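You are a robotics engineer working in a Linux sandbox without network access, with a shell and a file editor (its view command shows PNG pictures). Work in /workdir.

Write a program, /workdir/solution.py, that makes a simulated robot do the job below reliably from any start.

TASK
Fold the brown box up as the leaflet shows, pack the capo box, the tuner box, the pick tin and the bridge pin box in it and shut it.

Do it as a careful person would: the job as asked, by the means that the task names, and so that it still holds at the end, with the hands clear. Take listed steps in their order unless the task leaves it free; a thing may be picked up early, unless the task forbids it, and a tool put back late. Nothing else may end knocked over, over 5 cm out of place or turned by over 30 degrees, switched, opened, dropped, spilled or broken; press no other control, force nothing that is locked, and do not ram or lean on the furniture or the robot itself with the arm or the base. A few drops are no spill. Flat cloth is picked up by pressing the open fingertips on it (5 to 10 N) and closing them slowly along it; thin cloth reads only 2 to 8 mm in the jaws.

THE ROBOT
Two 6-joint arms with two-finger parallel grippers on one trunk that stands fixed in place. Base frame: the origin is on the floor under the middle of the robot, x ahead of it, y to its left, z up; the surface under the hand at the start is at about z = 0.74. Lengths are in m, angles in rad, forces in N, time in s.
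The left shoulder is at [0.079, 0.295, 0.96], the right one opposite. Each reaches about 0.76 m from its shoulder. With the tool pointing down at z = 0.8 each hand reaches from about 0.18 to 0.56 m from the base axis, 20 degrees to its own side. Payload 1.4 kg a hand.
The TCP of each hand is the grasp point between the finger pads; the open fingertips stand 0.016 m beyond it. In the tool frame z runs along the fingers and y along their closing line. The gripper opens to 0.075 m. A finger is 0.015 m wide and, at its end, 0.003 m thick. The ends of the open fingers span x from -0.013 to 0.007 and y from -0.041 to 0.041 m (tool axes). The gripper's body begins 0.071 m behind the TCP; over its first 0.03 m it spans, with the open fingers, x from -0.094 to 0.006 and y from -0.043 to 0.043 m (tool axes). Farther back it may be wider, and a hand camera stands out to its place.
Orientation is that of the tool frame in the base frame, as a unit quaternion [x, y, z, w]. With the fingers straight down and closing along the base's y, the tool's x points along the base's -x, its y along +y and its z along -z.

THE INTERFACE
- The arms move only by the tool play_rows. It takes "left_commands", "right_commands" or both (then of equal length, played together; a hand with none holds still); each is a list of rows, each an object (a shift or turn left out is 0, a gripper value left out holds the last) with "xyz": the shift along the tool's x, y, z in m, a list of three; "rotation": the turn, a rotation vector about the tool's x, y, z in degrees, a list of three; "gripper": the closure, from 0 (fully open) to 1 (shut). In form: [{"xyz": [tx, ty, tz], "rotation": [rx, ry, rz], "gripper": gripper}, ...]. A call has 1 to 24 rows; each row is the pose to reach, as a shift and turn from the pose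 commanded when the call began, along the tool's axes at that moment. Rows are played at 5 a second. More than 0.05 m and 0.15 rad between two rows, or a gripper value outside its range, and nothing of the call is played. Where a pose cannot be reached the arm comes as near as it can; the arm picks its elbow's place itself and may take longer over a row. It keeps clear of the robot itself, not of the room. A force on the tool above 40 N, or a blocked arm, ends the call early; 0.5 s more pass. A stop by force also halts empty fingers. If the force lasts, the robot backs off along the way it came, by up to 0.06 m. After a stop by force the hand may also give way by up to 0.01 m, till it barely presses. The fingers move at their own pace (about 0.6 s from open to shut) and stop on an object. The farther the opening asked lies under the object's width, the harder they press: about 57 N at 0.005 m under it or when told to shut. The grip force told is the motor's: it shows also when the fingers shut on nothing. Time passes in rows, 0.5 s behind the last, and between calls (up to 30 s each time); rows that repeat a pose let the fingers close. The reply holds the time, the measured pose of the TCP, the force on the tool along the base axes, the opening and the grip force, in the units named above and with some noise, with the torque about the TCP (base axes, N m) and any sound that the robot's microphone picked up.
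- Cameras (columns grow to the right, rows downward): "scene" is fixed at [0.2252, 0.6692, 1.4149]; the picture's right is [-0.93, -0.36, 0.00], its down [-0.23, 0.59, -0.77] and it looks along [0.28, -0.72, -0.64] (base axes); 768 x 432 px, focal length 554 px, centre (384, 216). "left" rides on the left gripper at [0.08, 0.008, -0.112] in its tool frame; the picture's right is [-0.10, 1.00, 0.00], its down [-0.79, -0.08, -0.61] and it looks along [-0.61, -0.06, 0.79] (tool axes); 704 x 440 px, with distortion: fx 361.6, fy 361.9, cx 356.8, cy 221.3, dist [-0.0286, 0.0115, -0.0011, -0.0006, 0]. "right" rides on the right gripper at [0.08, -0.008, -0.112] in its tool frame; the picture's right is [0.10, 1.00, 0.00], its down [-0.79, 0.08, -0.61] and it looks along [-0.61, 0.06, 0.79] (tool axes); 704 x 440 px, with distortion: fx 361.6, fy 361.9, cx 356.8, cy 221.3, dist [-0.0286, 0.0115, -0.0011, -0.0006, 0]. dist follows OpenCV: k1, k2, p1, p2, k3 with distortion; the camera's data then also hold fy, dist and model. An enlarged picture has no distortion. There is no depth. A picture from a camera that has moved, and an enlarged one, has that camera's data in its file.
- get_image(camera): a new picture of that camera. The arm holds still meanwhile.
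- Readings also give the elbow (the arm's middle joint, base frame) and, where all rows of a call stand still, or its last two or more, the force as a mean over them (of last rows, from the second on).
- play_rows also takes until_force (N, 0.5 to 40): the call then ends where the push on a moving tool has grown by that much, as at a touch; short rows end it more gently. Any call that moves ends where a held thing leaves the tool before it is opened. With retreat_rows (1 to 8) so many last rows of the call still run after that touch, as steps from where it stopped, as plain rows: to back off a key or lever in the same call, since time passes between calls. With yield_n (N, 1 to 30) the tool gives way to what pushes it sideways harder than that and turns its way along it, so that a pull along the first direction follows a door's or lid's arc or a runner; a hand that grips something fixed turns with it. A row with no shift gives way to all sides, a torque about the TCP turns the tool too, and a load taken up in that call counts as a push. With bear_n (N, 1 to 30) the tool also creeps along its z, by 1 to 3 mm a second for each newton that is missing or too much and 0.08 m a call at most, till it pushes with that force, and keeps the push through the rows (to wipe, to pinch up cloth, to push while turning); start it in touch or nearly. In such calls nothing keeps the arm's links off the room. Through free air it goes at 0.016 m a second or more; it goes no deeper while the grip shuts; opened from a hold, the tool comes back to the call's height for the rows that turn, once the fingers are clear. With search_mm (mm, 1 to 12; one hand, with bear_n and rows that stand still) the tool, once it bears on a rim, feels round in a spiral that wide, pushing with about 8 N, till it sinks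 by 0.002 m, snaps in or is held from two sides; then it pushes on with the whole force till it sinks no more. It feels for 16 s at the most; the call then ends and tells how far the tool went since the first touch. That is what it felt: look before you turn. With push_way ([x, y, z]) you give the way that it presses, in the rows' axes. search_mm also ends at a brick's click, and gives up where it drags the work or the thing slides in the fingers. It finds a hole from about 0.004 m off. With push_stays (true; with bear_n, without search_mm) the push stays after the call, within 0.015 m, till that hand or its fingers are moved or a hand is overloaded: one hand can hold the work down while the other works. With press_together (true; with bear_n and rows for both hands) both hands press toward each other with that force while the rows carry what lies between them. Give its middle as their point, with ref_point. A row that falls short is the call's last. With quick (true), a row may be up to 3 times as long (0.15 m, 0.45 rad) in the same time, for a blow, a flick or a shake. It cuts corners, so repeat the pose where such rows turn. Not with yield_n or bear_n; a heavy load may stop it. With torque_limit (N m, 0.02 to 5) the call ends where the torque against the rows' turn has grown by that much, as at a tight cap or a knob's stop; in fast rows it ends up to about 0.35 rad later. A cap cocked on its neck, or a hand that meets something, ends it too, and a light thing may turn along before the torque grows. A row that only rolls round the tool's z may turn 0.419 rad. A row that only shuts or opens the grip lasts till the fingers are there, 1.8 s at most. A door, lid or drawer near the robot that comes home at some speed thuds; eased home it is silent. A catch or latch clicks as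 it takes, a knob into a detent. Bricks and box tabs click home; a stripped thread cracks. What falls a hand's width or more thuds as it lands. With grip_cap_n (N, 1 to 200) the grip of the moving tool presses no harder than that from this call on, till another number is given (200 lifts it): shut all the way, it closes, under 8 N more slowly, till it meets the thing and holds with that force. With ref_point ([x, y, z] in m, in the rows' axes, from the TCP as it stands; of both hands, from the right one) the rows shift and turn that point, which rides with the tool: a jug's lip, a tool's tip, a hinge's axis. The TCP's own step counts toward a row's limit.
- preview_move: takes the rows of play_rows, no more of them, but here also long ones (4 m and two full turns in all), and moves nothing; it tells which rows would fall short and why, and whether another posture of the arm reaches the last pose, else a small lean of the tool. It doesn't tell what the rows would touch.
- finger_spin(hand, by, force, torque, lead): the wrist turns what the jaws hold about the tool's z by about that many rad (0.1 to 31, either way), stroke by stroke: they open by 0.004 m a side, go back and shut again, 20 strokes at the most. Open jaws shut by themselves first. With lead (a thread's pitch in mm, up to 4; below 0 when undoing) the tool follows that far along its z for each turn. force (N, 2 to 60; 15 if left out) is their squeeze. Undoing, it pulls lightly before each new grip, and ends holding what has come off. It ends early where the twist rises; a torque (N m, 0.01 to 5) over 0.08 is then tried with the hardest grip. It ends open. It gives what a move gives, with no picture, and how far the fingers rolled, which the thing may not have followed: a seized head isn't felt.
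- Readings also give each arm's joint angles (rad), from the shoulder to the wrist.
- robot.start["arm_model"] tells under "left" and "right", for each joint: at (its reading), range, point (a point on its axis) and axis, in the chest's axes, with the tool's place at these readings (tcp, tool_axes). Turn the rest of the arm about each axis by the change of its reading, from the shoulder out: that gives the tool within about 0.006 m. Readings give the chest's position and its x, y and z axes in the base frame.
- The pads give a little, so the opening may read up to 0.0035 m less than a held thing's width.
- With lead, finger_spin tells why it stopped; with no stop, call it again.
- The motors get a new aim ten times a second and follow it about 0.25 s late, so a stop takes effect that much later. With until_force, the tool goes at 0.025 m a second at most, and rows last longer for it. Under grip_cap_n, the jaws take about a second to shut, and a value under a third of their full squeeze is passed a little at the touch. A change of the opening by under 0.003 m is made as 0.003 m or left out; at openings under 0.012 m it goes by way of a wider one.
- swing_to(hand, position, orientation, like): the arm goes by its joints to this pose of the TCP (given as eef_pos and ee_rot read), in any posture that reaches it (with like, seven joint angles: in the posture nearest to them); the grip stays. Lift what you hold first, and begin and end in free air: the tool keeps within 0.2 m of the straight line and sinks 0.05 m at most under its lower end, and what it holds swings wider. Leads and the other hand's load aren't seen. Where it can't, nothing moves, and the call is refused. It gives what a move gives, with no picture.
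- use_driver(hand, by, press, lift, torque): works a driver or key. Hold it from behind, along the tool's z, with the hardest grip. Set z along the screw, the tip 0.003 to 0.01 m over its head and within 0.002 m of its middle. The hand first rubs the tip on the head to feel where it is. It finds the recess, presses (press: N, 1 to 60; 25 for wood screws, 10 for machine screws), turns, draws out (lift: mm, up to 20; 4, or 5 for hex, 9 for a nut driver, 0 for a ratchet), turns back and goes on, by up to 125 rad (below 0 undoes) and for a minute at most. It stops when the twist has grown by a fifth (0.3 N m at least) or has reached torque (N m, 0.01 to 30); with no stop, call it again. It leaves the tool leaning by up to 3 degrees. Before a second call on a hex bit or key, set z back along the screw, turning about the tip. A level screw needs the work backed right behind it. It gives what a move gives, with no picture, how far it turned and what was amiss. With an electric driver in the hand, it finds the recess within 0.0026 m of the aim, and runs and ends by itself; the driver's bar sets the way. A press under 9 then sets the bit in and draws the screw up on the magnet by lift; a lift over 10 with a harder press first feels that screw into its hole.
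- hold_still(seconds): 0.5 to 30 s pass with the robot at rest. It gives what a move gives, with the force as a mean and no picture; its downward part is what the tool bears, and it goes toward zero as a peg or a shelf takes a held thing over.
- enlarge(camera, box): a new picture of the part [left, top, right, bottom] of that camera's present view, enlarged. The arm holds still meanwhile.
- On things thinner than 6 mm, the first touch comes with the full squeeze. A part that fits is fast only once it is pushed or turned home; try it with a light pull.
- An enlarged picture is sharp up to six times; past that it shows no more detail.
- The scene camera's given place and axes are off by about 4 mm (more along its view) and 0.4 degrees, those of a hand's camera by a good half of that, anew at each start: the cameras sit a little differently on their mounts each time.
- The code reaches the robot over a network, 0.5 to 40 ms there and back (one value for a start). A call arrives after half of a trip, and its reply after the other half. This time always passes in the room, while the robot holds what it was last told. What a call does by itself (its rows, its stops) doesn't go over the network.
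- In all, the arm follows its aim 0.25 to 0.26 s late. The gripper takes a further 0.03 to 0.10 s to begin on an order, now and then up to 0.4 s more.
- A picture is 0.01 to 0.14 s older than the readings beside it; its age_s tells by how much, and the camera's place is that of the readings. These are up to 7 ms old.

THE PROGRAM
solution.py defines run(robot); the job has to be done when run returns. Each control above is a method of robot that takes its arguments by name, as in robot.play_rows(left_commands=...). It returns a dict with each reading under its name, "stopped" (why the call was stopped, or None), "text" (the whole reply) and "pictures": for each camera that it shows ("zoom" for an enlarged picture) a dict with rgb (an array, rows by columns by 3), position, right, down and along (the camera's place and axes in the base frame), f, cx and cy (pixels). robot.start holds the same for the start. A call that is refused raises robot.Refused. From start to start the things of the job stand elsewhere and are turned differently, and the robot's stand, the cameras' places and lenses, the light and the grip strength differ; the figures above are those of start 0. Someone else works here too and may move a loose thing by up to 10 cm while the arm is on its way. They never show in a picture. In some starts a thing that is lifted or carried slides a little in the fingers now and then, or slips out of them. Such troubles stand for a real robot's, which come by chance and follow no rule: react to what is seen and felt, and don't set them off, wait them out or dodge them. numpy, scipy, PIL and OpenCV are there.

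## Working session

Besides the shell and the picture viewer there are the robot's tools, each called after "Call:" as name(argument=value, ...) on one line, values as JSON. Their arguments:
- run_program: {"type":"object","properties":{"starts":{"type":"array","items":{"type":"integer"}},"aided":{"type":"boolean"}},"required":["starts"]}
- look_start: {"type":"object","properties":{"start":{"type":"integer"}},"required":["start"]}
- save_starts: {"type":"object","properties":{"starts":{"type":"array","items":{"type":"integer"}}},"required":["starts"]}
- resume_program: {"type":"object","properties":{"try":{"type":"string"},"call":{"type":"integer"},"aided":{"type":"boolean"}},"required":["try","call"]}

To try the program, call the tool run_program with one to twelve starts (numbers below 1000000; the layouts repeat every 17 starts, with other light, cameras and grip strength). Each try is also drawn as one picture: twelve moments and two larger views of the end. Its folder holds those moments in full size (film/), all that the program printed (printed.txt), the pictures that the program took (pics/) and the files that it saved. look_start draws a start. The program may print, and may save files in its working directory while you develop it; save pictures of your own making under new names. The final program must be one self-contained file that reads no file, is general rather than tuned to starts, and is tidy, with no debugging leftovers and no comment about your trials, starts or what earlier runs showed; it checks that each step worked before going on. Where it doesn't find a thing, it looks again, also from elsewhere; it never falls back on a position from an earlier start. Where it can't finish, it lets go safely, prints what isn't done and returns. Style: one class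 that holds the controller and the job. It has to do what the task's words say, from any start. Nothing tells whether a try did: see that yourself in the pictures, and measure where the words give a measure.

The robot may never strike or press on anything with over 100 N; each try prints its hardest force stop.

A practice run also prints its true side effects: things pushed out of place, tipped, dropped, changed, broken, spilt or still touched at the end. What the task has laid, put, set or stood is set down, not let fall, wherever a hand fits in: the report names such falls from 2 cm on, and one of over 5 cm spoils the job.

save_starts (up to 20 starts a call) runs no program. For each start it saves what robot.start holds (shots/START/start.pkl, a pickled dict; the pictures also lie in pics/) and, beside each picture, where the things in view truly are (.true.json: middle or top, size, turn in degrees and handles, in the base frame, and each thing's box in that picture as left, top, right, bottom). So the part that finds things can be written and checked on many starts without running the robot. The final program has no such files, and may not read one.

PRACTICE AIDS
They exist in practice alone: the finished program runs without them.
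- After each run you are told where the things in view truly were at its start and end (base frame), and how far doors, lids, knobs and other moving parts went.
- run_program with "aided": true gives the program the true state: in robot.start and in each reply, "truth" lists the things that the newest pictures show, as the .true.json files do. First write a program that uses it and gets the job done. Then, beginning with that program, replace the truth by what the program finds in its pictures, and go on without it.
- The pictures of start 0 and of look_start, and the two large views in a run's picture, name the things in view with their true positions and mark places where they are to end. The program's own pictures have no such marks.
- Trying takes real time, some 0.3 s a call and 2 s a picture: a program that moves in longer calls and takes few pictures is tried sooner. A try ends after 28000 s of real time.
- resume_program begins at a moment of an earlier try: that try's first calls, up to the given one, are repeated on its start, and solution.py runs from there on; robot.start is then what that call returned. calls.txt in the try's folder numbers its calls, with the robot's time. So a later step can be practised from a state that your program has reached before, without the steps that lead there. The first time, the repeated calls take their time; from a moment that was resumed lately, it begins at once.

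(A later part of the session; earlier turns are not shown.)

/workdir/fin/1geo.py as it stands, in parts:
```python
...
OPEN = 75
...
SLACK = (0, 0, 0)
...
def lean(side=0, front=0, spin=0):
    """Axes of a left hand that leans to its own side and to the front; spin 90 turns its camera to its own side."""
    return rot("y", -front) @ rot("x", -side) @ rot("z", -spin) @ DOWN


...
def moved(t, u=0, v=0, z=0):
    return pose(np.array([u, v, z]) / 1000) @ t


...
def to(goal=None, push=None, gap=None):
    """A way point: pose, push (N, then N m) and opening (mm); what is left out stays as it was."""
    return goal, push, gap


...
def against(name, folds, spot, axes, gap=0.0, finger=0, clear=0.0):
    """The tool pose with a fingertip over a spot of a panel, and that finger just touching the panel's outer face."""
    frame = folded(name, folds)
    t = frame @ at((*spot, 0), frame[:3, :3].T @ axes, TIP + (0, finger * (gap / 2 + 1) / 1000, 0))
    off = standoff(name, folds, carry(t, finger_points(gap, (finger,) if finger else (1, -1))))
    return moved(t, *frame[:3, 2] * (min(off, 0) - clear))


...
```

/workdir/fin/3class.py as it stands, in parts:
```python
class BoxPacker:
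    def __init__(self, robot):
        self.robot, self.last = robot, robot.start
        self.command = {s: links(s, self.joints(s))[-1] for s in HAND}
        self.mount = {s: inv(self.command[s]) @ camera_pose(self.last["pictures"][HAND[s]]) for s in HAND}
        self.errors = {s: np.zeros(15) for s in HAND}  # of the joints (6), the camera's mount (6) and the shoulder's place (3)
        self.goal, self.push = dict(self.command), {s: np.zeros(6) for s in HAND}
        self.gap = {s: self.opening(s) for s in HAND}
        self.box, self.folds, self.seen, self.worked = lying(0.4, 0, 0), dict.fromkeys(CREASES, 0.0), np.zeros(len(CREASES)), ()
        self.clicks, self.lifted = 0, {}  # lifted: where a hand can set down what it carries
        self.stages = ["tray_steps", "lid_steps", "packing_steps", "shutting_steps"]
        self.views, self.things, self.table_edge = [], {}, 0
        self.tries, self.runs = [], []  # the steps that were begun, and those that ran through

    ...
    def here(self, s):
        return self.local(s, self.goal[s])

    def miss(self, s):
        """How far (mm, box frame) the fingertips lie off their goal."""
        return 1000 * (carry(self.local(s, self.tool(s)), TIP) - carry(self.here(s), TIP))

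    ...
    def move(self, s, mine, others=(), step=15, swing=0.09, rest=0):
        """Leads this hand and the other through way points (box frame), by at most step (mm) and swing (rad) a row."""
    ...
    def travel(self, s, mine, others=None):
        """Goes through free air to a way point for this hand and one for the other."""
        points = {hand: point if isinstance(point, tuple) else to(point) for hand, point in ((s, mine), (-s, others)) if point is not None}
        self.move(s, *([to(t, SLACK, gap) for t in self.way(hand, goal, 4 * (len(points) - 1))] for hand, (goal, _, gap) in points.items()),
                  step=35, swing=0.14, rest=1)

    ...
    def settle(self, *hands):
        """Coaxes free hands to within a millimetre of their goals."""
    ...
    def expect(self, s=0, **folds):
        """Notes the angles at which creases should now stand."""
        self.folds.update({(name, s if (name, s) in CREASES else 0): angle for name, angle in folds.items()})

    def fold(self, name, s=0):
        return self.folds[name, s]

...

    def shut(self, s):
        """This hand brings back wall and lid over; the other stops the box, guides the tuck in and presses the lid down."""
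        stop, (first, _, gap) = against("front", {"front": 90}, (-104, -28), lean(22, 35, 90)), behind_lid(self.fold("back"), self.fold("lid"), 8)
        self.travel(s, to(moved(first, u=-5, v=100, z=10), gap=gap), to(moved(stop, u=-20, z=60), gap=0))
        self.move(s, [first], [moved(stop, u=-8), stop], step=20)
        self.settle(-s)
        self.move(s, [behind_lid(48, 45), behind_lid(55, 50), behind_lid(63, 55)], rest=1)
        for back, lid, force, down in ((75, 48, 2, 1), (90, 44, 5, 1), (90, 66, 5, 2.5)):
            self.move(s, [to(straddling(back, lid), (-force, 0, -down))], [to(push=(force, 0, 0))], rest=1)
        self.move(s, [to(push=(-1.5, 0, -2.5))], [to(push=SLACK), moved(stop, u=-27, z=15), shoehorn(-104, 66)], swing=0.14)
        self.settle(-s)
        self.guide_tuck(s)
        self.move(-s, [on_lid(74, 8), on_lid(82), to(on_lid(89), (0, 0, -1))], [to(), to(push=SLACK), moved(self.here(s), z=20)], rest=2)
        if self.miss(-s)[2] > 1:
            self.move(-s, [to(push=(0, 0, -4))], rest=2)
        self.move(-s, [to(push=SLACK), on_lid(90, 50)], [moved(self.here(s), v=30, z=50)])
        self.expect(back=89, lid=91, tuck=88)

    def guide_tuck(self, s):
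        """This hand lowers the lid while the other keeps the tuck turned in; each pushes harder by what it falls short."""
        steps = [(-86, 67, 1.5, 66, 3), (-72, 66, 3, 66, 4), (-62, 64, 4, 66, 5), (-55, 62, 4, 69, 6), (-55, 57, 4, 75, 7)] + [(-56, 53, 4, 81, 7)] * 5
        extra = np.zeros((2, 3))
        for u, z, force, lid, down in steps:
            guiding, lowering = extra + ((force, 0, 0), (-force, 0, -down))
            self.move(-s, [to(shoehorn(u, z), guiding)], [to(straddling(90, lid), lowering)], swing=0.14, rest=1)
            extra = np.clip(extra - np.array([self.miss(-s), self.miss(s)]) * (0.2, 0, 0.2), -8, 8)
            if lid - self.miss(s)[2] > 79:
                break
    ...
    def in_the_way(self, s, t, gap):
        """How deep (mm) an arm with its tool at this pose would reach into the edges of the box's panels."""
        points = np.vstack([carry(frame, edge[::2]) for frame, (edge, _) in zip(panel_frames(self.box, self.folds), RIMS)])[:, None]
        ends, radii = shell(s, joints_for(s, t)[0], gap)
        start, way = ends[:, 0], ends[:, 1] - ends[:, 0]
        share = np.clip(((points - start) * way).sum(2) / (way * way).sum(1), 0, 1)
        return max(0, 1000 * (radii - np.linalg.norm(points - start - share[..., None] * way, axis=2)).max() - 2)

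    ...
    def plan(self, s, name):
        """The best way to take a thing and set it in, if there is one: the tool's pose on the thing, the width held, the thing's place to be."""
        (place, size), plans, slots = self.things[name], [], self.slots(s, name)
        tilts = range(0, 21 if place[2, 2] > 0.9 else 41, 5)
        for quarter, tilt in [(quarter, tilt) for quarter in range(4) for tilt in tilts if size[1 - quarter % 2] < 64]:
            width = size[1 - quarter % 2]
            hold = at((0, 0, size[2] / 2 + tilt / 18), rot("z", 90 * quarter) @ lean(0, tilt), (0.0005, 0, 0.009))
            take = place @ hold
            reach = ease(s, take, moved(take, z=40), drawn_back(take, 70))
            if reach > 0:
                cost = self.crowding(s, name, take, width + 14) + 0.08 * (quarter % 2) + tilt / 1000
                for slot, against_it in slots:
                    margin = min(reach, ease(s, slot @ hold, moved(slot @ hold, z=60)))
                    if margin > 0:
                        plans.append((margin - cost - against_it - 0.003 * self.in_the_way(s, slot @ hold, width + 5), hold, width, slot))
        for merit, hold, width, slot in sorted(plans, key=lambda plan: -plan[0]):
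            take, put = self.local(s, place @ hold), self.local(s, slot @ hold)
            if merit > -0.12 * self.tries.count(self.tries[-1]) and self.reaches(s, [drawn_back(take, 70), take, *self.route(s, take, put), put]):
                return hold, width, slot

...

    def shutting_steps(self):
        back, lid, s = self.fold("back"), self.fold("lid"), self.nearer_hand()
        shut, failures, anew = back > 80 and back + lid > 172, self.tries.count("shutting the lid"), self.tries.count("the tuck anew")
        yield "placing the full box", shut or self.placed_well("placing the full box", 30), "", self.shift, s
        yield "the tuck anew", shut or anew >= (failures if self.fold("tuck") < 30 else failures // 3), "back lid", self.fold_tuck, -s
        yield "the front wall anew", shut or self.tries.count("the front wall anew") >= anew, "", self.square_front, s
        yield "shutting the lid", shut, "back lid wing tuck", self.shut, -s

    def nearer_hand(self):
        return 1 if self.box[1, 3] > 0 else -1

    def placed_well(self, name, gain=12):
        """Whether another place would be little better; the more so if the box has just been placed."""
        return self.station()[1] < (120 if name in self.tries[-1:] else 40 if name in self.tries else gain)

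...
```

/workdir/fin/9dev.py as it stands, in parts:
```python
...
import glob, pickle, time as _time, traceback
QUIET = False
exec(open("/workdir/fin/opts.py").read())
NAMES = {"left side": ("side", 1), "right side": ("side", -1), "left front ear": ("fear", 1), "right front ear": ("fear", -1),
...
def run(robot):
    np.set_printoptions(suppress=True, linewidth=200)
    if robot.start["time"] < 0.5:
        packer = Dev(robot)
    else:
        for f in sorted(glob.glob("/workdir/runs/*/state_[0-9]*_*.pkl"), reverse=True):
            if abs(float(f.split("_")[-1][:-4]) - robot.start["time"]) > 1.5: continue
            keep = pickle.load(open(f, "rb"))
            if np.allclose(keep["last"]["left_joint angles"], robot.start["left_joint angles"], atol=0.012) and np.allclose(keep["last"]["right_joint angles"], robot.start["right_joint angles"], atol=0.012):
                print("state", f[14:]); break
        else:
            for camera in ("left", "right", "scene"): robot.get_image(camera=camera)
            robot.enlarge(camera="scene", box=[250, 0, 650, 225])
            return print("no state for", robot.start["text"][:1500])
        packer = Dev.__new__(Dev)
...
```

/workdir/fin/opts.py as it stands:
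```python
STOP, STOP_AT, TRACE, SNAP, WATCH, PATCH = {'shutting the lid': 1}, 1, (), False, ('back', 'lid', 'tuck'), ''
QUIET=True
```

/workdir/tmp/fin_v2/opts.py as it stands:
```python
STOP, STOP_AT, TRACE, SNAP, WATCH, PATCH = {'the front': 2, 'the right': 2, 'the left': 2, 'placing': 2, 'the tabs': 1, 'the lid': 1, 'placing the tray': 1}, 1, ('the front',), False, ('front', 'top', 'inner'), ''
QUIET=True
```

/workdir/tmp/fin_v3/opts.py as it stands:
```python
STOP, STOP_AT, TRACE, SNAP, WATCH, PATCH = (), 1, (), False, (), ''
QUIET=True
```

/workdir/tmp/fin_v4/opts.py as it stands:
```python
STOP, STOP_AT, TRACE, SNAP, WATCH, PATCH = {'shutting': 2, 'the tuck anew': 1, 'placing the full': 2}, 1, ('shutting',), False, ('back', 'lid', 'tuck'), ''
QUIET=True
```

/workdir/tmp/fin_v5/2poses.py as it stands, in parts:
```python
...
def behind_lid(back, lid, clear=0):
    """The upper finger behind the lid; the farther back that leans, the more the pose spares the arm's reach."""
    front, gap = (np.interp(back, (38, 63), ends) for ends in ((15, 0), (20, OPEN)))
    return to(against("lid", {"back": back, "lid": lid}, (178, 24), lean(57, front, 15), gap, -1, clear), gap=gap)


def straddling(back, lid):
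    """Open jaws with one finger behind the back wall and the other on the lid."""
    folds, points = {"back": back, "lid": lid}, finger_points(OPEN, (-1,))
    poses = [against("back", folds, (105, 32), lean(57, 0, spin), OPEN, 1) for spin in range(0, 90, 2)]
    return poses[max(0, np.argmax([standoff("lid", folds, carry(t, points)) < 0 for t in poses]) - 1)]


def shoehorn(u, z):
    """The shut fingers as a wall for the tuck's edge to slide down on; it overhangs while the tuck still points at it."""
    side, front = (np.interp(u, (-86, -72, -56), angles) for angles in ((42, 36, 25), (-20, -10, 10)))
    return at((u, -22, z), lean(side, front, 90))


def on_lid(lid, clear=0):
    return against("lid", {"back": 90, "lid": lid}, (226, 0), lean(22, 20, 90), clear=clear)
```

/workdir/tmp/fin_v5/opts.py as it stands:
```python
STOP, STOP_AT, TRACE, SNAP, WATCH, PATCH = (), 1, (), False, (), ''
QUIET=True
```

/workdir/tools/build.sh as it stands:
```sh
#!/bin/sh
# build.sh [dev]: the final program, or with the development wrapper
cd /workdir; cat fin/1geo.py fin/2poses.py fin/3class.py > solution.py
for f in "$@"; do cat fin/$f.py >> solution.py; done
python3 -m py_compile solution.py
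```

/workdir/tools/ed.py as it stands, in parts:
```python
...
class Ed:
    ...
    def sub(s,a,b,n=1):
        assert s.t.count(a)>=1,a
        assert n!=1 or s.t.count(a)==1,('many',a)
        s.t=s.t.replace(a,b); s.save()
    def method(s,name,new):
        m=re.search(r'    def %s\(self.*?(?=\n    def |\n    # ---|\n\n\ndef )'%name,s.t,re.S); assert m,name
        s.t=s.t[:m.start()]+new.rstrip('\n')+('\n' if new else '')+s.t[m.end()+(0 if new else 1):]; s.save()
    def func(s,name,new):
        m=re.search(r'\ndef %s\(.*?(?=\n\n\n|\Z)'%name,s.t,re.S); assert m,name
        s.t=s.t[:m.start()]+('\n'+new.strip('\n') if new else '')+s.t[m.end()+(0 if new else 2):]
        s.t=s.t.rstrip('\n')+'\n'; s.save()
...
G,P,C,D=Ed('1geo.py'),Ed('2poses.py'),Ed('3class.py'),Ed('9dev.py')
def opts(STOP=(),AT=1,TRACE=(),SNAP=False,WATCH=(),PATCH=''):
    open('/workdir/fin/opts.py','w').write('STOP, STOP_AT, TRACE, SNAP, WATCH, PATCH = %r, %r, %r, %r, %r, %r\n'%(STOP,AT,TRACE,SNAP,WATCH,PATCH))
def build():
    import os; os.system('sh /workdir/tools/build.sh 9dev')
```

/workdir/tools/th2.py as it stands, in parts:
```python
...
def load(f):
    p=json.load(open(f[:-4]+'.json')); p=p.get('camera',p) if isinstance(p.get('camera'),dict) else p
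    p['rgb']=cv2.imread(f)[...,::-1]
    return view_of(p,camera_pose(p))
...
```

```bash
cd /workdir && cat > /tmp/e1.py <<'EOF'
import sys; sys.path.insert(0,'/workdir/tools')
from ed import *
P.func('behind_lid','''def behind_lid(back, lid, gap, clear=0):
    """The upper finger behind the lid; the farther back that leans, the more the pose spares the arm's reach."""
    return against("lid", {"back": back, "lid": lid}, (178, 24), lean(57, np.interp(back, (38, 63), (15, 0)), 15), gap, -1, clear)
''')
C.method('shut','''    def shut(self, s):
        """This hand brings back wall and lid over; the other stops the box, guides the tuck in and presses the lid down."""
        back, lid = self.fold("back"), self.fold("lid")
        stop, first = against("front", {"front": 90}, (-104, -28), lean(22, 35, 90)), behind_lid(back, lid, 24, 8)
        self.travel(s, to(moved(first, u=-5, v=100, z=10), gap=24), to(moved(stop, u=-20, z=60), gap=0))
        self.move(s, [first], [moved(stop, u=-8), stop], step=20)
        self.settle(-s)
        back = min(back, 43)  # the wings clear the ears only if the back wall rises before the lid comes over
        self.move(s, [to(behind_lid(back + rise, lid, gap), gap=gap) for rise, lid, gap in ((5, 45, 42), (12, 50, 57), (20, 55, OPEN))], rest=1)
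        for back, lid, force, down in [(angle, 48, 2, 1) for angle in (45, 60, 75) if angle > back + 23] + [(90, 44, 5, 1), (90, 66, 5, 2.5)]:
            self.move(s, [to(straddling(back, lid), (-force, 0, -down))], [to(push=(force, 0, 0))], rest=1)
        self.move(s, [to(push=(-1.5, 0, -2.5))], [to(push=SLACK), moved(stop, u=-27, z=15), shoehorn(-104, 66)], swing=0.14)
        self.settle(-s)
        self.guide_tuck(s)
        self.move(-s, [on_lid(74, 8), on_lid(82), to(on_lid(89), (0, 0, -1))], [to(), to(push=SLACK), moved(self.here(s), z=20)], rest=2)
        if self.miss(-s)[2] > 1:
            self.move(-s, [to(push=(0, 0, -4))], rest=2)
        self.move(-s, [to(push=SLACK), on_lid(90, 50)], [moved(self.here(s), v=30, z=50)])
        self.expect(back=89, lid=91, tuck=88)

    def press_lid(self, s):
        """Presses a lid home that still stands ajar."""
        self.travel(s, on_lid(76, 30))
        self.move(s, [on_lid(78), to(on_lid(90), (0, 0, -8))], rest=2)
        self.move(s, [to(push=SLACK), on_lid(90, 50)])
        self.expect(back=89, lid=91)
''')
C.method('shutting_steps','''    def shutting_steps(self):
        back, lid, s = self.fold("back"), self.fold("lid"), self.nearer_hand()
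        down, failures, anew = back > 80 and back + lid > 166, self.tries.count("shutting the lid"), self.tries.count("the tuck anew")
        yield "placing the full box", down or self.placed_well("placing the full box", 30), "", self.shift, s
        yield "the tuck anew", down or anew >= (failures if self.fold("tuck") < 30 else failures // 3), "back lid", self.fold_tuck, -s
        yield "the front wall anew", down or self.tries.count("the front wall anew") >= anew, "", self.square_front, s
        yield "shutting the lid", down, "back lid wing tuck", self.shut, -s
        yield "pressing the lid home", back + lid > 175, "back lid", self.press_lid, s
''')
C.sub('''0.003 * self.in_the_way(s, slot @ hold, width + 5)''','''0.015 * self.in_the_way(s, slot @ hold, width + 5)''')
opts(STOP={'placing the full':2,'shutting the lid':2},TRACE=('shutting',),SNAP=False,WATCH=('back','lid','tuck')); open('/workdir/fin/opts.py','a').write('QUIET=True\n'); build()
EOF
python3 /tmp/e1.py; grep -h "look" runs/129_*/log.txt runs/130_*/log.txt | grep "back=[89]" | cut -c1-160
```

```text
  look[486] t=798 box 383 33 2 off -5 3 0 top=72(84) back=88 lid=91 tuck=88 Lwing=90 Rwing=97(88)
  look[422] t=694 box 390 33 2 off -3 3 1 top=57(84) back=88 lid=91 tuck=88 Lwing=92(89) Rwing=97(90)
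  look[403] t=646 box 388 4 -0 off -3 0 -0 top=106(84) back=89 lid=91(93) tuck=88 Lwing=93 Rwing=94
  look[452] t=726 box 380 -15 0 off -2 -7 -2 top=60(84) back=88 lid=91 tuck=88 Lwing=95(88) Rwing=90
  look[438] t=711 box 387 -11 -1 off -2 2 0 top=64(85) back=88 lid=91 tuck=88 Lwing=94(91) Rwing=95(88)
  look[441] t=737 box 389 -41 -1 off -2 -9 -1 top=63(83) back=89 lid=91 tuck=88 Lwing=94(91) Rwing=92(89)
  look[468] t=782 box 387 4 -0 off -3 -7 -0 top=107(84) back=89 lid=91 tuck=88 Lwing=96(90) Rwing=93(89)
  look[435] t=698 box 384 34 1 off -4 9 1 top=66(83) back=89 lid=91 tuck=69 Lwing=90 Rwing=96(90)
  look[458] t=732 box 379 35 -0 off -2 7 1 top=107(83) inner=82(96) back=90(87) lid=90(92) tuck=88 Lwing=95(90) Rwing=93(88)
  look[407] t=660 box 383 -21 0 off -5 -2 -1 top=70(84) back=89 lid=91 tuck=88 Lwing=92(88) Rwing=96(88)
  look[472] t=783 box 379 -29 0 off -5 2 0 top=67(83) back=89 lid=91 tuck=69(88) Lwing=97(89) Rwing=94(88)
  look[417] t=694 box 380 -20 -1 off -2 6 1 top=62(84) back=89 lid=91 tuck=88 Lwing=89 Rwing=96(91)
  look[554] t=778 box 378 -37 -2 off -5 9 1 top=61(84) back=89 lid=91(93) tuck=88 Lwing=93 Rwing=94(90)
  look[422] t=684 box 388 -35 -1 off -3 -4 -0 top=106(84) back=89 lid=91 tuck=88 Lwing=94(88) Rwing=94(91)
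  look[422] t=717 box 378 15 1 off -6 0 -0 top=58(84) back=89 lid=91 tuck=88 Lwing=94(88) Rwing=95(91)
```

Call:
resume_program(try="136_start44", call=452, aided=true)

```text
start 44: the program ran to its end; ended at 714 s after 4 calls; force stops 0; side effects: none; picture: runs/137_start44/film.png
truly, at the start (base frame, m): brown box middle [0.343, -0.073, 0.741], turned -74.0 degrees; capo box middle [0.481, 0.219, 0.749], turned 140.0 degrees; brown box inside top [0.344, -0.073, 0.743], turned -74.0 degrees; tuner box middle [0.532, -0.276, 0.749], turned -126.0 degrees; pick tin middle [0.328, 0.165, 0.748], turned 83.0 degrees; bridge pin box middle [0.356, -0.279, 0.748], turned 49.0 degrees; brown box left side middle [0.313, 0.032, 0.741], turned to 0.0 degrees (shut 90.0, open 0.0); brown box left front ear middle [0.222, 0.006, 0.741], turned to -0.0 degrees (shut 90.0, open 0.0); brown box left back ear middle [0.401, 0.056, 0.741], turned to 0.0 degrees (shut 90.0, open 0.0); brown box front wall middle [0.255, -0.098, 0.741], turned to -0.0 degrees (shut 90.0, open 0.0); brown box wall top middle [0.23, -0.106, 0.741], turned to -0.0 degrees (shut 90.0, open 0.0); brown box right front ear middle [0.282, -0.204, 0.741], turned to -0.0 degrees (shut 90.0, open 0.0); brown box right side middle [0.373, -0.178, 0.741], turned to 0.0 degrees (shut 90.0, open 0.0); brown box inner wall middle [0.205, -0.113, 0.741], turned to 0.0 degrees (shut 90.0, open 0.0); brown box back wall middle [0.431, -0.048, 0.741], turned to -0.0 degrees (shut 90.0, open 0.0); brown box left lid wing middle [0.49, 0.071, 0.741], turned to 0.0 degrees (shut 90.0, open 0.0)
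truly, at the end (base frame, m): brown box middle [0.394, -0.035, 0.741], turned -88.0 degrees; capo box middle [0.365, -0.004, 0.752], turned 93.0 degrees; brown box inside top [0.396, -0.035, 0.743], turned -88.0 degrees; tuner box middle [0.418, -0.076, 0.752], turned -89.0 degrees; pick tin middle [0.413, 0.008, 0.751], turned 93.0 degrees; bridge pin box middle [0.368, -0.083, 0.751], turned 92.0 degrees; brown box wall top middle [0.328, -0.038, 0.787], turned to 84.1 degrees (shut 90.0, open 0.0); brown box right side middle [0.398, -0.122, 0.764], turned to 88.7 degrees (shut 90.0, open 0.0); brown box inner wall middle [0.332, -0.037, 0.765], turned to 94.9 degrees (shut 90.0, open 0.0); brown box right lid wing middle [0.508, -0.112, 0.832], turned to 91.9 degrees (shut 90.0, open 0.0); brown box right front ear middle [0.331, -0.096, 0.765], turned to 89.9 degrees (shut 90.0, open 0.0); brown box front wall middle [0.325, -0.038, 0.764], turned to 89.4 degrees (shut 90.0, open 0.0); brown box lid flap middle [0.526, -0.029, 0.901], turned to 51.4 degrees (shut 90.0, open 0.0); brown box right back ear middle [0.465, -0.094, 0.764], turned to 84.9 degrees (shut 90.0, open 0.0); brown box lid middle [0.52, -0.03, 0.825], turned to 46.4 degrees (shut 90.0, open 0.0); brown box back wall middle [0.483, -0.031, 0.752], turned to 28.3 degrees (shut 90.0, open 0.0)
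truly, parts that move: brown box left side turns from 90 (shut) to 0 (open) degrees: 0 at the start, 0 to 89.1 on the way, 89.1 at the end; brown box left front ear turns from 90 (shut) to 0 (open) degrees: -0 at the start, -0 to -0 on the way, -0 at the end; brown box left back ear turns from 90 (shut) to 0 (open) degrees: 0 at the start, 0 to 87.3 on the way, 87.2 at the end; brown box front wall turns from 90 (shut) to 0 (open) degrees: -0 at the start, -0 to 90.7 on the way, 89.4 at the end; brown box wall top turns from 90 (shut) to 0 (open) degrees: -0 at the start, -0 to 85.4 on the way, 84.1 at the end; brown box right front ear turns from 90 (shut) to 0 (open) degrees: -0 at the start, -0 to 89.9 on the way, 89.9 at the end; brown box right side turns from 90 (shut) to 0 (open) degrees: 0 at the start, 0 to 89.3 on the way, 88.7 at the end; brown box inner wall turns from 90 (shut) to 0 (open) degrees: 0 at the start, 0 to 102.7 on the way, 94.9 at the end
no state for taken
```

```bash
cd /workdir && cat > /tmp/e1.py <<'EOF'
import sys; sys.path.insert(0,'/workdir/tools')
from ed import *
D.sub('QUIET = False\n','QUIET, STATE = False, None\n')
D.sub('''glob.glob("/workdir/runs/*/state_[0-9]*_*.pkl"), reverse=True):
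            if abs''','''glob.glob("/workdir/runs/%s/state_%s_*.pkl" % (STATE or ("*", "[0-9]*"))), reverse=True):
            if STATE:
                keep = pickle.load(open(f, "rb")); break
            if abs''')
open('/workdir/fin/opts.py','a').write('STATE=("136_start44",452)\n'); build()
EOF
python3 /tmp/e1.py
```

```text
(no output)
```

Call:
resume_program(try="136_start44", call=452, aided=true)

```text
start 44: the program ran to its end; ended at 754 s after 29 calls; force stops 0; side effects: none; picture: runs/138_start44/film.png
truly, at the start (base frame, m): brown box middle [0.343, -0.073, 0.741], turned -74.0 degrees; capo box middle [0.481, 0.219, 0.749], turned 140.0 degrees; brown box inside top [0.344, -0.073, 0.743], turned -74.0 degrees; tuner box middle [0.532, -0.276, 0.749], turned -126.0 degrees; pick tin middle [0.328, 0.165, 0.748], turned 83.0 degrees; bridge pin box middle [0.356, -0.279, 0.748], turned 49.0 degrees; brown box left side middle [0.313, 0.032, 0.741], turned to 0.0 degrees (shut 90.0, open 0.0); brown box left front ear middle [0.222, 0.006, 0.741], turned to -0.0 degrees (shut 90.0, open 0.0); brown box left back ear middle [0.401, 0.056, 0.741], turned to 0.0 degrees (shut 90.0, open 0.0); brown box front wall middle [0.255, -0.098, 0.741], turned to -0.0 degrees (shut 90.0, open 0.0); brown box wall top middle [0.23, -0.106, 0.741], turned to -0.0 degrees (shut 90.0, open 0.0); brown box right front ear middle [0.282, -0.204, 0.741], turned to -0.0 degrees (shut 90.0, open 0.0); brown box right side middle [0.373, -0.178, 0.741], turned to 0.0 degrees (shut 90.0, open 0.0); brown box inner wall middle [0.205, -0.113, 0.741], turned to 0.0 degrees (shut 90.0, open 0.0); brown box back wall middle [0.431, -0.048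, 0.741], turned to -0.0 degrees (shut 90.0, open 0.0); brown box left lid wing middle [0.49, 0.071, 0.741], turned to 0.0 degrees (shut 90.0, open 0.0)
truly, at the end (base frame, m): brown box middle [0.391, -0.036, 0.741], turned -87.0 degrees; brown box right lid wing middle [0.4, -0.117, 0.77], turned to 91.2 degrees (shut 90.0, open 0.0); brown box right side middle [0.396, -0.123, 0.764], turned to 89.1 degrees (shut 90.0, open 0.0); brown box left lid wing middle [0.391, 0.046, 0.77], turned to 91.2 degrees (shut 90.0, open 0.0); brown box right front ear middle [0.328, -0.098, 0.764], turned to 89.6 degrees (shut 90.0, open 0.0); brown box left side middle [0.387, 0.051, 0.764], turned to 89.1 degrees (shut 90.0, open 0.0); brown box left front ear middle [0.322, 0.019, 0.764], turned to 89.6 degrees (shut 90.0, open 0.0); brown box wall top middle [0.325, -0.039, 0.787], turned to 84.0 degrees (shut 90.0, open 0.0); brown box lid middle [0.398, -0.036, 0.787], turned to 92.5 degrees (shut 90.0, open 0.0); brown box lid flap middle [0.334, -0.039, 0.769], turned to 87.0 degrees (shut 90.0, open 0.0); brown box inner wall middle [0.329, -0.039, 0.765], turned to 95.1 degrees (shut 90.0, open 0.0); brown box front wall middle [0.322, -0.04, 0.764], turned to 89.4 degrees (shut 90.0, open 0.0); brown box back wall middle [0.461, -0.032, 0.764], turned to 87.2 degrees (shut 90.0, open 0.0); power plug middle [0.36, -0.391, 0.746], turned -90.0 degrees; fret brush middle [0.442, 0.317, 0.76], turned -6.0 degrees; graphite bottle middle [0.512, 0.297, 0.769], turned -90.0 degrees
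truly, parts that move: brown box left side turns from 90 (shut) to 0 (open) degrees: 0 at the start, 0 to 89.1 on the way, 89.1 at the end; brown box left front ear turns from 90 (shut) to 0 (open) degrees: -0 at the start, -0 to 89.7 on the way, 89.6 at the end; brown box left back ear turns from 90 (shut) to 0 (open) degrees: 0 at the start, 0 to 90.3 on the way, 89.4 at the end; brown box front wall turns from 90 (shut) to 0 (open) degrees: -0 at the start, -0 to 90.1 on the way, 89.4 at the end; brown box wall top turns from 90 (shut) to 0 (open) degrees: -0 at the start, -0 to 84.1 on the way, 84 at the end; brown box right front ear turns from 90 (shut) to 0 (open) degrees: -0 at the start, -0 to 90.4 on the way, 89.6 at the end; brown box right side turns from 90 (shut) to 0 (open) degrees: 0 at the start, 0 to 89.1 on the way, 89.1 at the end; brown box inner wall turns from 90 (shut) to 0 (open) degrees: 0 at the start, 0 to 95.1 on the way, 95.1 at the end
The box is folded, packed and shut.
end c481 t=754 box 391 -36 z741 yaw 3 tilt 0 lid=92 tuck=87 back=88
TRIES {'drawing the blank out': 2, 'packing the tuner box': 2} troubles ('packing the tuner box',)
```

```bash
cd /workdir && cut -c1-200 runs/138_start44/log.txt | head -44
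```

```text
  look[452] t=717 box 389 -32 3 off -5 3 1 top=64(84) back=29 lid=46
== shutting the lid +1
  travel:787 c456 t=720 box 394 -35 z741 yaw 2 tilt 0 lid=46 tuck=51 back=28
         l tip [170. 133.  73.] err [-2.  2. -1.] gap 24.1 | r tip [-95. -33.  99.] err [-1. -5.  2.] gap 0.0
  shut:1267 c457 t=722 box 394 -35 z741 yaw 2 tilt 0 lid=46 tuck=51 back=29
         l tip [172.  32.  66.] err [-5.  2.  2.] gap 24.1 | r tip [-74. -28.  36.] err [-0.  0. -0.] gap 0.0
  shut:1270 c458 t=724 box 394 -35 z741 yaw 2 tilt 0 lid=58 back=46
         l tip [105.  44.  65.] err [ 0. -0. -4.] gap 75.0 | r tip [-74. -29.  36.] err [-0. -1.  0.] gap 0.0
  shut:1272 c459 t=726 box 393 -36 z741 yaw 2 tilt 0 lid=53 back=53
         l tip [94. 16. 59.] err [3. 4. 1.] gap 75.0 | r tip [-74. -28.  36.] err [-1.  0. -0.] gap 0.0
  shut:1272 c460 t=727 box 393 -36 z741 yaw 2 tilt 0 lid=52 back=72
         l tip [74. 14. 61.] err [ 1.  1. -3.] gap 75.0 | r tip [-74. -28.  36.] err [-0. -0.  0.] gap 0.0
  shut:1272 c461 t=728 box 393 -36 z741 yaw 2 tilt 0 lid=52 back=90 tuck=51
         l tip [51. 15. 60.] err [-4.  1. -5.] gap 75.0 | r tip [-73. -27.  37.] err [1. 1. 0.] gap 0.0
  shut:1272 c462 t=730 box 393 -36 z741 yaw 2 tilt 0 lid=64 tuck=51 back=90
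         l tip [41. 19. 55.] err [-4.  0. -3.] gap 75.0 | r tip [-73. -27.  36.] err [ 0.  1. -0.] gap 0.0
  shut:1273 c463 t=733 box 392 -36 z741 yaw 2 tilt 0 tuck=52 lid=67 back=89
         l tip [42. 21. 55.] err [-3.  2. -3.] gap 75.0 | r tip [-101.  -22.   64.] err [ 3.  0. -2.] gap 0.0
  guide_tuck:1295 c469 t=738 box 392 -36 z741 yaw 3 tilt 0 tuck=58 lid=70 back=86
         l tip [44. 21. 55.] err [-1.  2. -3.] gap 75.0 | r tip [-88. -25.  68.] err [-2. -3.  1.] gap 0.0
  guide_tuck:1295 c470 t=739 box 391 -36 z741 yaw 3 tilt 0 tuck=78 lid=71 back=85
         l tip [44. 20. 55.] err [-1.  2. -3.] gap 75.0 | r tip [-75. -21.  60.] err [-3.  1. -6.] gap 0.0
  guide_tuck:1295 c471 t=740 box 391 -36 z741 yaw 3 tilt 0 tuck=96 lid=69 back=84
         l tip [45. 20. 57.] err [-0.  1. -1.] gap 75.0 | r tip [-59. -19.  60.] err [ 3.  3. -4.] gap 0.0
  guide_tuck:1295 c472 t=742 box 391 -36 z741 yaw 3 tilt 0 tuck=101 lid=69 back=84
         l tip [43. 20. 59.] err [-0.  1.  3.] gap 75.0 | r tip [-55. -18.  58.] err [ 0.  4. -4.] gap 0.0
  guide_tuck:1295 c473 t=743 box 391 -36 z741 yaw 3 tilt 0 tuck=106 lid=73 back=84
         l tip [39. 23. 57.] err [-1.  1.  4.] gap 75.0 | r tip [-53. -20.  58.] err [2. 2. 1.] gap 0.0
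  guide_tuck:1295 c474 t=744 box 391 -36 z741 yaw 3 tilt 0 tuck=103 lid=80 back=86
         l tip [36. 26. 52.] err [-3.  3.  1.] gap 75.0 | r tip [-56. -22.  57.] err [-0. -0.  4.] gap 0.0
  guide_tuck:1299 c475 t=746 box 391 -36 z741 yaw 3 tilt 0 lid=83 back=86 tuck=92
         l tip [36. 27. 49.] err [-2.  3. -2.] gap 75.0 | r tip [-89. -25. 103.] err [ 2. -3.  0.] gap 0.0
  shut:1276 c476 t=748 box 391 -36 z741 yaw 3 tilt 0 tuck=88 lid=91 back=87
         l tip [40. 26. 67.] err [ 1.  2. -4.] gap 75.0 | r tip [-46.   0.  54.] err [-3.  0.  1.] gap 0.0
  shut:1278 c477 t=750 box 391 -36 z741 yaw 3 tilt 0 tuck=87 lid=92 back=87
         l tip [40. 26. 67.] err [ 2.  2. -3.] gap 75.0 | r tip [-46.   1.  51.] err [-3.  1. -1.] gap 0.0
  shut:1279 c478 t=752 box 391 -36 z741 yaw 3 tilt 0 lid=92 tuck=87 back=88
         l tip [ 38.  52. 117.] err [ 0. -2. -4.] gap 75.0 | r tip [-43.  -0.  98.] err [ 0. -0. -2.] gap 0.0
  look[478] t=754 box 385 -33 3 off -6 3 0 top=64(84) back=88 lid=92 tuck=88 Lwing=91 Rwing=96(91)
The box is folded, packed and shut.
end c481 t=754 box 391 -36 z741 yaw 3 tilt 0 lid=92 tuck=87 back=88
TRIES {'drawing the blank out': 2, 'packing the tuner box': 2} troubles ('packing the tuner box',)
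```

```bash
cd /workdir && cat > /tmp/e1.py <<'EOF'
import sys; sys.path.insert(0,'/workdir/tools')
from ed import *
opts(STOP={'placing the full':2,'shutting the lid':2},TRACE=('shutting',),SNAP=False,WATCH=('back','lid','tuck'),PATCH='packer.worked=["back","lid"]'); open('/workdir/fin/opts.py','a').write('QUIET=True\nSTATE=("134_start44",488)\n'); build()
EOF
python3 /tmp/e1.py
```

```text
(no output)
```

Call:
resume_program(try="134_start44", call=488, aided=true)

```text
start 44: the program ran to its end; ended at 799 s after 34 calls; force stops 0; side effects: none; picture: runs/139_start44/film.png
truly, at the start (base frame, m): brown box middle [0.343, -0.073, 0.741], turned -74.0 degrees; capo box middle [0.481, 0.219, 0.749], turned 140.0 degrees; brown box inside top [0.344, -0.073, 0.743], turned -74.0 degrees; tuner box middle [0.532, -0.276, 0.749], turned -126.0 degrees; pick tin middle [0.328, 0.165, 0.748], turned 83.0 degrees; bridge pin box middle [0.356, -0.279, 0.748], turned 49.0 degrees; brown box left side middle [0.313, 0.032, 0.741], turned to 0.0 degrees (shut 90.0, open 0.0); brown box left front ear middle [0.222, 0.006, 0.741], turned to -0.0 degrees (shut 90.0, open 0.0); brown box left back ear middle [0.401, 0.056, 0.741], turned to 0.0 degrees (shut 90.0, open 0.0); brown box front wall middle [0.255, -0.098, 0.741], turned to -0.0 degrees (shut 90.0, open 0.0); brown box wall top middle [0.23, -0.106, 0.741], turned to -0.0 degrees (shut 90.0, open 0.0); brown box right front ear middle [0.282, -0.204, 0.741], turned to -0.0 degrees (shut 90.0, open 0.0); brown box right side middle [0.373, -0.178, 0.741], turned to 0.0 degrees (shut 90.0, open 0.0); brown box inner wall middle [0.205, -0.113, 0.741], turned to 0.0 degrees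 (shut 90.0, open 0.0); brown box back wall middle [0.431, -0.048, 0.741], turned to -0.0 degrees (shut 90.0, open 0.0); brown box left lid wing middle [0.49, 0.071, 0.741], turned to 0.0 degrees (shut 90.0, open 0.0)
truly, at the end (base frame, m): brown box middle [0.381, -0.038, 0.741], turned -89.0 degrees; brown box right lid wing middle [0.387, -0.12, 0.771], turned to 91.3 degrees (shut 90.0, open 0.0); brown box right side middle [0.383, -0.125, 0.764], turned to 89.0 degrees (shut 90.0, open 0.0); brown box left lid wing middle [0.384, 0.043, 0.771], turned to 91.1 degrees (shut 90.0, open 0.0); brown box left side middle [0.38, 0.049, 0.764], turned to 89.0 degrees (shut 90.0, open 0.0); brown box right front ear middle [0.316, -0.098, 0.765], turned to 89.6 degrees (shut 90.0, open 0.0); brown box left front ear middle [0.315, 0.019, 0.765], turned to 89.6 degrees (shut 90.0, open 0.0); brown box wall top middle [0.315, -0.039, 0.787], turned to 82.9 degrees (shut 90.0, open 0.0); brown box lid middle [0.389, -0.038, 0.788], turned to 91.9 degrees (shut 90.0, open 0.0); brown box lid flap middle [0.324, -0.039, 0.771], turned to 87.5 degrees (shut 90.0, open 0.0); brown box inner wall middle [0.319, -0.039, 0.765], turned to 96.1 degrees (shut 90.0, open 0.0); brown box front wall middle [0.312, -0.039, 0.764], turned to 89.4 degrees (shut 90.0, open 0.0); brown box back wall middle [0.452, -0.037, 0.764], turned to 87.1 degrees (shut 90.0, open 0.0); power plug middle [0.36, -0.391, 0.746], turned -90.0 degrees; fret brush middle [0.442, 0.317, 0.76], turned -6.0 degrees; graphite bottle middle [0.512, 0.297, 0.769], turned -90.0 degrees
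truly, parts that move: brown box left side turns from 90 (shut) to 0 (open) degrees: 0 at the start, 0 to 89 on the way, 89 at the end; brown box left front ear turns from 90 (shut) to 0 (open) degrees: -0 at the start, -0 to 90 on the way, 89.6 at the end; brown box left back ear turns from 90 (shut) to 0 (open) degrees: 0 at the start, 0 to 90.6 on the way, 89.3 at the end; brown box front wall turns from 90 (shut) to 0 (open) degrees: -0 at the start, -0 to 90.5 on the way, 89.4 at the end; brown box wall top turns from 90 (shut) to 0 (open) degrees: -0 at the start, -0 to 83.3 on the way, 82.9 at the end; brown box right front ear turns from 90 (shut) to 0 (open) degrees: -0 at the start, -0 to 90 on the way, 89.6 at the end; brown box right side turns from 90 (shut) to 0 (open) degrees: 0 at the start, 0 to 89 on the way, 89 at the end; brown box inner wall turns from 90 (shut) to 0 (open) degrees: 0 at the start, 0 to 96.1 on the way, 96.1 at the end
The box is folded, packed and shut.
end c522 t=798 box 381 -38 z741 yaw 1 tilt 0 lid=92 back=87
TRIES {'drawing the blank out': 2, 'packing the tuner box': 3} troubles ('packing the tuner box',)
```

```bash
cd /workdir && grep -v " l tip" runs/139_start44/log.txt | cut -c1-200 | head -30
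```

```text
  look[488] t=756 box 380 -35 1 off -5 2 1 top=58(83) back=13 lid=46
== shutting the lid +1
  travel:787 c492 t=760 box 385 -37 z741 yaw 0 tilt 0 lid=45 tuck=49 back=13
  shut:1267 c493 t=762 box 385 -37 z741 yaw 0 tilt 0 lid=46 tuck=49 back=14
  shut:1270 c499 t=768 box 385 -37 z741 yaw 0 tilt 0 lid=57 back=32
  shut:1272 c500 t=770 box 385 -38 z741 yaw -1 tilt 0 lid=56 back=39
  shut:1272 c501 t=771 box 385 -38 z741 yaw -1 tilt 0 lid=53 back=52
  shut:1272 c502 t=773 box 385 -38 z741 yaw -1 tilt 0 lid=53 back=68
  shut:1272 c503 t=774 box 384 -38 z741 yaw -1 tilt 0 lid=53 back=91 tuck=49
  shut:1272 c504 t=775 box 384 -38 z741 yaw -1 tilt 0 lid=63 tuck=49 back=91
  shut:1273 c505 t=779 box 383 -38 z741 yaw 0 tilt 0 tuck=54 lid=66 back=89
  guide_tuck:1295 c511 t=784 box 382 -38 z741 yaw 0 tilt 0 tuck=58 lid=70 back=85
  guide_tuck:1295 c512 t=785 box 382 -39 z741 yaw 1 tilt 0 tuck=81 lid=70 back=84
  guide_tuck:1295 c513 t=786 box 382 -39 z741 yaw 1 tilt 0 tuck=93 lid=69 back=84
  guide_tuck:1295 c514 t=787 box 381 -38 z741 yaw 1 tilt 0 tuck=102 lid=70 back=84
  guide_tuck:1295 c515 t=788 box 381 -38 z741 yaw 1 tilt 0 tuck=105 lid=72 back=84
  guide_tuck:1295 c516 t=789 box 382 -38 z741 yaw 1 tilt 0 tuck=103 lid=80 back=86
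  guide_tuck:1299 c517 t=791 box 381 -38 z741 yaw 1 tilt 0 lid=84 back=86 tuck=91
  shut:1276 c518 t=794 box 381 -38 z741 yaw 1 tilt 0 tuck=88 lid=92 back=87
  shut:1279 c519 t=796 box 381 -38 z741 yaw 1 tilt 0 lid=92 tuck=88 back=87
  look[519] t=798 box 377 -36 1 off -4 2 0 top=58(83) back=89(87) lid=90 tuck=88 Lwing=93 Rwing=95(91)
The box is folded, packed and shut.
end c522 t=798 box 381 -38 z741 yaw 1 tilt 0 lid=92 back=87
TRIES {'drawing the blank out': 2, 'packing the tuner box': 3} troubles ('packing the tuner box',)
```

```bash
cd /workdir && sh tools/build.sh
```

```text
(no output)
```

Call:
run_program(starts=[72,78])

```text
start 72: the program ran to its end; ended at 1076 s after 720 calls; force stops 0; side effects: none; picture: runs/140_start72/film.png
truly, at the start (base frame, m): brown box middle [0.331, 0.044, 0.741], turned -97.0 degrees; capo box middle [0.36, 0.239, 0.749], turned 56.0 degrees; brown box inside top [0.333, 0.043, 0.743], turned -97.0 degrees; tuner box middle [0.347, -0.193, 0.749], turned 51.0 degrees; pick tin middle [0.51, 0.216, 0.748], turned 73.0 degrees; bridge pin box middle [0.484, -0.191, 0.748], turned -86.0 degrees; brown box right side middle [0.318, -0.065, 0.741], turned to 0.0 degrees (shut 90.0, open 0.0); brown box left side middle [0.345, 0.152, 0.741], turned to 0.0 degrees (shut 90.0, open 0.0); brown box left front ear middle [0.251, 0.163, 0.741], turned to -0.0 degrees (shut 90.0, open 0.0); brown box right front ear middle [0.225, -0.053, 0.741], turned to -0.0 degrees (shut 90.0, open 0.0); brown box right back ear middle [0.409, -0.076, 0.741], turned to 0.0 degrees (shut 90.0, open 0.0); brown box front wall middle [0.24, 0.055, 0.741], turned to -0.0 degrees (shut 90.0, open 0.0); brown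 box wall top middle [0.215, 0.058, 0.741], turned to -0.0 degrees (shut 90.0, open 0.0); brown box left back ear middle [0.435, 0.141, 0.741], turned to 0.0 degrees (shut 90.0, open 0.0); brown box inner wall middle [0.189, 0.061, 0.741], turned to 0.0 degrees (shut 90.0, open 0.0); brown box back wall middle [0.423, 0.032, 0.741], turned to -0.0 degrees (shut 90.0, open 0.0)
truly, at the end (base frame, m): brown box middle [0.396, 0.044, 0.741], turned -88.0 degrees; capo box middle [0.433, 0.069, 0.752], turned -79.0 degrees; brown box inside top [0.397, 0.044, 0.743], turned -88.0 degrees; tuner box middle [0.44, -0.001, 0.752], turned 91.0 degrees; pick tin middle [0.464, 0.037, 0.769], turned 152.0 degrees; bridge pin box middle [0.484, -0.191, 0.748], turned -86.0 degrees; brown box left side middle [0.393, 0.131, 0.764], turned to 89.2 degrees (shut 90.0, open 0.0); brown box right side middle [0.398, -0.042, 0.764], turned to 89.0 degrees (shut 90.0, open 0.0); brown box left front ear middle [0.328, 0.101, 0.764], turned to 89.6 degrees (shut 90.0, open 0.0); brown box right front ear middle [0.331, -0.016, 0.764], turned to 89.6 degrees (shut 90.0, open 0.0); brown box left lid wing middle [0.514, 0.13, 0.831], turned to 89.9 degrees (shut 90.0, open 0.0); brown box right lid wing middle [0.519, -0.034, 0.831], turned to 90.9 degrees (shut 90.0, open 0.0); brown box wall top middle [0.33, 0.043, 0.787], turned to 84.3 degrees (shut 90.0, open 0.0); brown box left back ear middle [0.461, 0.108, 0.764], turned to 85.4 degrees (shut 90.0, open 0.0); brown box right back ear middle [0.465, -0.015, 0.764], turned to 85.1 degrees (shut 90.0, open 0.0); brown box inner wall middle [0.333, 0.043, 0.765], turned to 94.8 degrees (shut 90.0, open 0.0)
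truly, parts that move: brown box right side turns from 90 (shut) to 0 (open) degrees: 0 at the start, 0 to 159.9 on the way, 89 at the end; brown box left side turns from 90 (shut) to 0 (open) degrees: 0 at the start, 0 to 160.2 on the way, 89.2 at the end; brown box left front ear turns from 90 (shut) to 0 (open) degrees: -0 at the start, -76.3 to 161.4 on the way, 89.6 at the end; brown box right front ear turns from 90 (shut) to 0 (open) degrees: -0 at the start, -75.7 to 160.2 on the way, 89.6 at the end; brown box right back ear turns from 90 (shut) to 0 (open) degrees: 0 at the start, -72.9 to 169.9 on the way, 85.1 at the end; brown box front wall turns from 90 (shut) to 0 (open) degrees: -0 at the start, -3.8 to 90.7 on the way, 89.4 at the end; brown box wall top turns from 90 (shut) to 0 (open) degrees: -0 at the start, -1.1 to 85.5 on the way, 84.3 at the end; brown box left back ear turns from 90 (shut) to 0 (open) degrees: 0 at the start, -72.8 to 166.9 on the way, 85.4 at the end
Trouble with packing the capo box: the capo box is not in the left hand
Trouble with packing the capo box: the capo box is not to be found
Trouble with packing the capo box: the capo box is not to be found
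Trouble with packing the capo box: the capo box is not to be found
Trouble with packing the capo box: the capo box is not to be found
Trouble with packing the capo box: the capo box is not to be found
Trouble with packing the capo box: the capo box is not to be found
Gave up: packing the capo box failed again and again. Not done: packing the capo box, packing the tuner box, packing the pick tin, packing the bridge pin box, placing the full box, shutting the lid, pressing the lid home

start 78: the program ran to its end; ended at 704 s after 434 calls; force stops 0; side effects: none; picture: runs/140_start78/film.png
truly, at the start (base frame, m): brown box middle [0.343, -0.073, 0.741], turned -74.0 degrees; capo box middle [0.481, 0.219, 0.749], turned 140.0 degrees; brown box inside top [0.344, -0.073, 0.743], turned -74.0 degrees; tuner box middle [0.532, -0.276, 0.749], turned -126.0 degrees; pick tin middle [0.328, 0.165, 0.748], turned 83.0 degrees; bridge pin box middle [0.356, -0.279, 0.748], turned 49.0 degrees; brown box right side middle [0.373, -0.178, 0.741], turned to 0.0 degrees (shut 90.0, open 0.0); brown box right front ear middle [0.282, -0.204, 0.741], turned to -0.0 degrees (shut 90.0, open 0.0); care case middle [0.287, 0.467, 0.756], turned -90.0 degrees; power plug middle [0.36, -0.391, 0.746], turned -90.0 degrees; brown box right back ear middle [0.46, -0.153, 0.741], turned to 0.0 degrees (shut 90.0, open 0.0); brown box front wall middle [0.255, -0.098, 0.741], turned to -0.0 degrees (shut 90.0, open 0.0); brown box wall top middle [0.23, -0.106, 0.741], turned to -0.0 degrees (shut 90.0, open 0.0); power plug middle [0.36, -0.433, 0.746], turned -90.0 degrees; wax pot middle [0.437, 0.407, 0.765], turned -90.0 degrees; power lead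 middle [0.252, -0.412, 0.743]
truly, at the end (base frame, m): brown box middle [0.389, -0.038, 0.741], turned -91.0 degrees; capo box middle [0.361, -0.002, 0.752], turned 90.0 degrees; brown box right lid wing middle [0.393, -0.119, 0.771], turned to 91.7 degrees (shut 90.0, open 0.0); brown box left lid wing middle [0.394, 0.044, 0.771], turned to 91.9 degrees (shut 90.0, open 0.0); brown box right side middle [0.389, -0.124, 0.764], turned to 89.2 degrees (shut 90.0, open 0.0); brown box left side middle [0.39, 0.049, 0.764], turned to 89.0 degrees (shut 90.0, open 0.0); brown box right front ear middle [0.323, -0.095, 0.764], turned to 89.6 degrees (shut 90.0, open 0.0); brown box left front ear middle [0.324, 0.021, 0.764], turned to 89.6 degrees (shut 90.0, open 0.0); brown box wall top middle [0.323, -0.037, 0.787], turned to 83.4 degrees (shut 90.0, open 0.0); brown box lid middle [0.397, -0.038, 0.788], turned to 91.8 degrees (shut 90.0, open 0.0); brown box lid flap middle [0.332, -0.037, 0.771], turned to 87.5 degrees (shut 90.0, open 0.0); brown box inner wall middle [0.327, -0.037, 0.765], turned to 95.7 degrees (shut 90.0, open 0.0); brown box front wall middle [0.32, -0.037, 0.764], turned to 89.4 degrees (shut 90.0, open 0.0); brown box back wall middle [0.46, -0.038, 0.764], turned to 87.1 degrees (shut 90.0, open 0.0); power plug middle [0.36, -0.391, 0.746], turned -90.0 degrees; fret brush middle [0.442, 0.317, 0.76], turned -6.0 degrees
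truly, parts that move: brown box right side turns from 90 (shut) to 0 (open) degrees: 0 at the start, 0 to 159.1 on the way, 89.2 at the end; brown box right front ear turns from 90 (shut) to 0 (open) degrees: -0 at the start, -71.7 to 161.7 on the way, 89.6 at the end; brown box right back ear turns from 90 (shut) to 0 (open) degrees: 0 at the start, -71.7 to 166.8 on the way, 89.3 at the end; brown box front wall turns from 90 (shut) to 0 (open) degrees: -0 at the start, -5.3 to 90.7 on the way, 89.4 at the end; brown box wall top turns from 90 (shut) to 0 (open) degrees: -0 at the start, -1.4 to 85 on the way, 83.4 at the end; brown box inner wall turns from 90 (shut) to 0 (open) degrees: 0 at the start, -1.7 to 129 on the way, 95.7 at the end; brown box left back ear turns from 90 (shut) to 0 (open) degrees: 0 at the start, -70.4 to 169.9 on the way, 89.3 at the end; brown box left side turns from 90 (shut) to 0 (open) degrees: 0 at the start, 0 to 159.3 on the way, 89 at the end
Trouble with packing the pick tin: the pick tin is not in the left hand
The box is folded, packed and shut.
```

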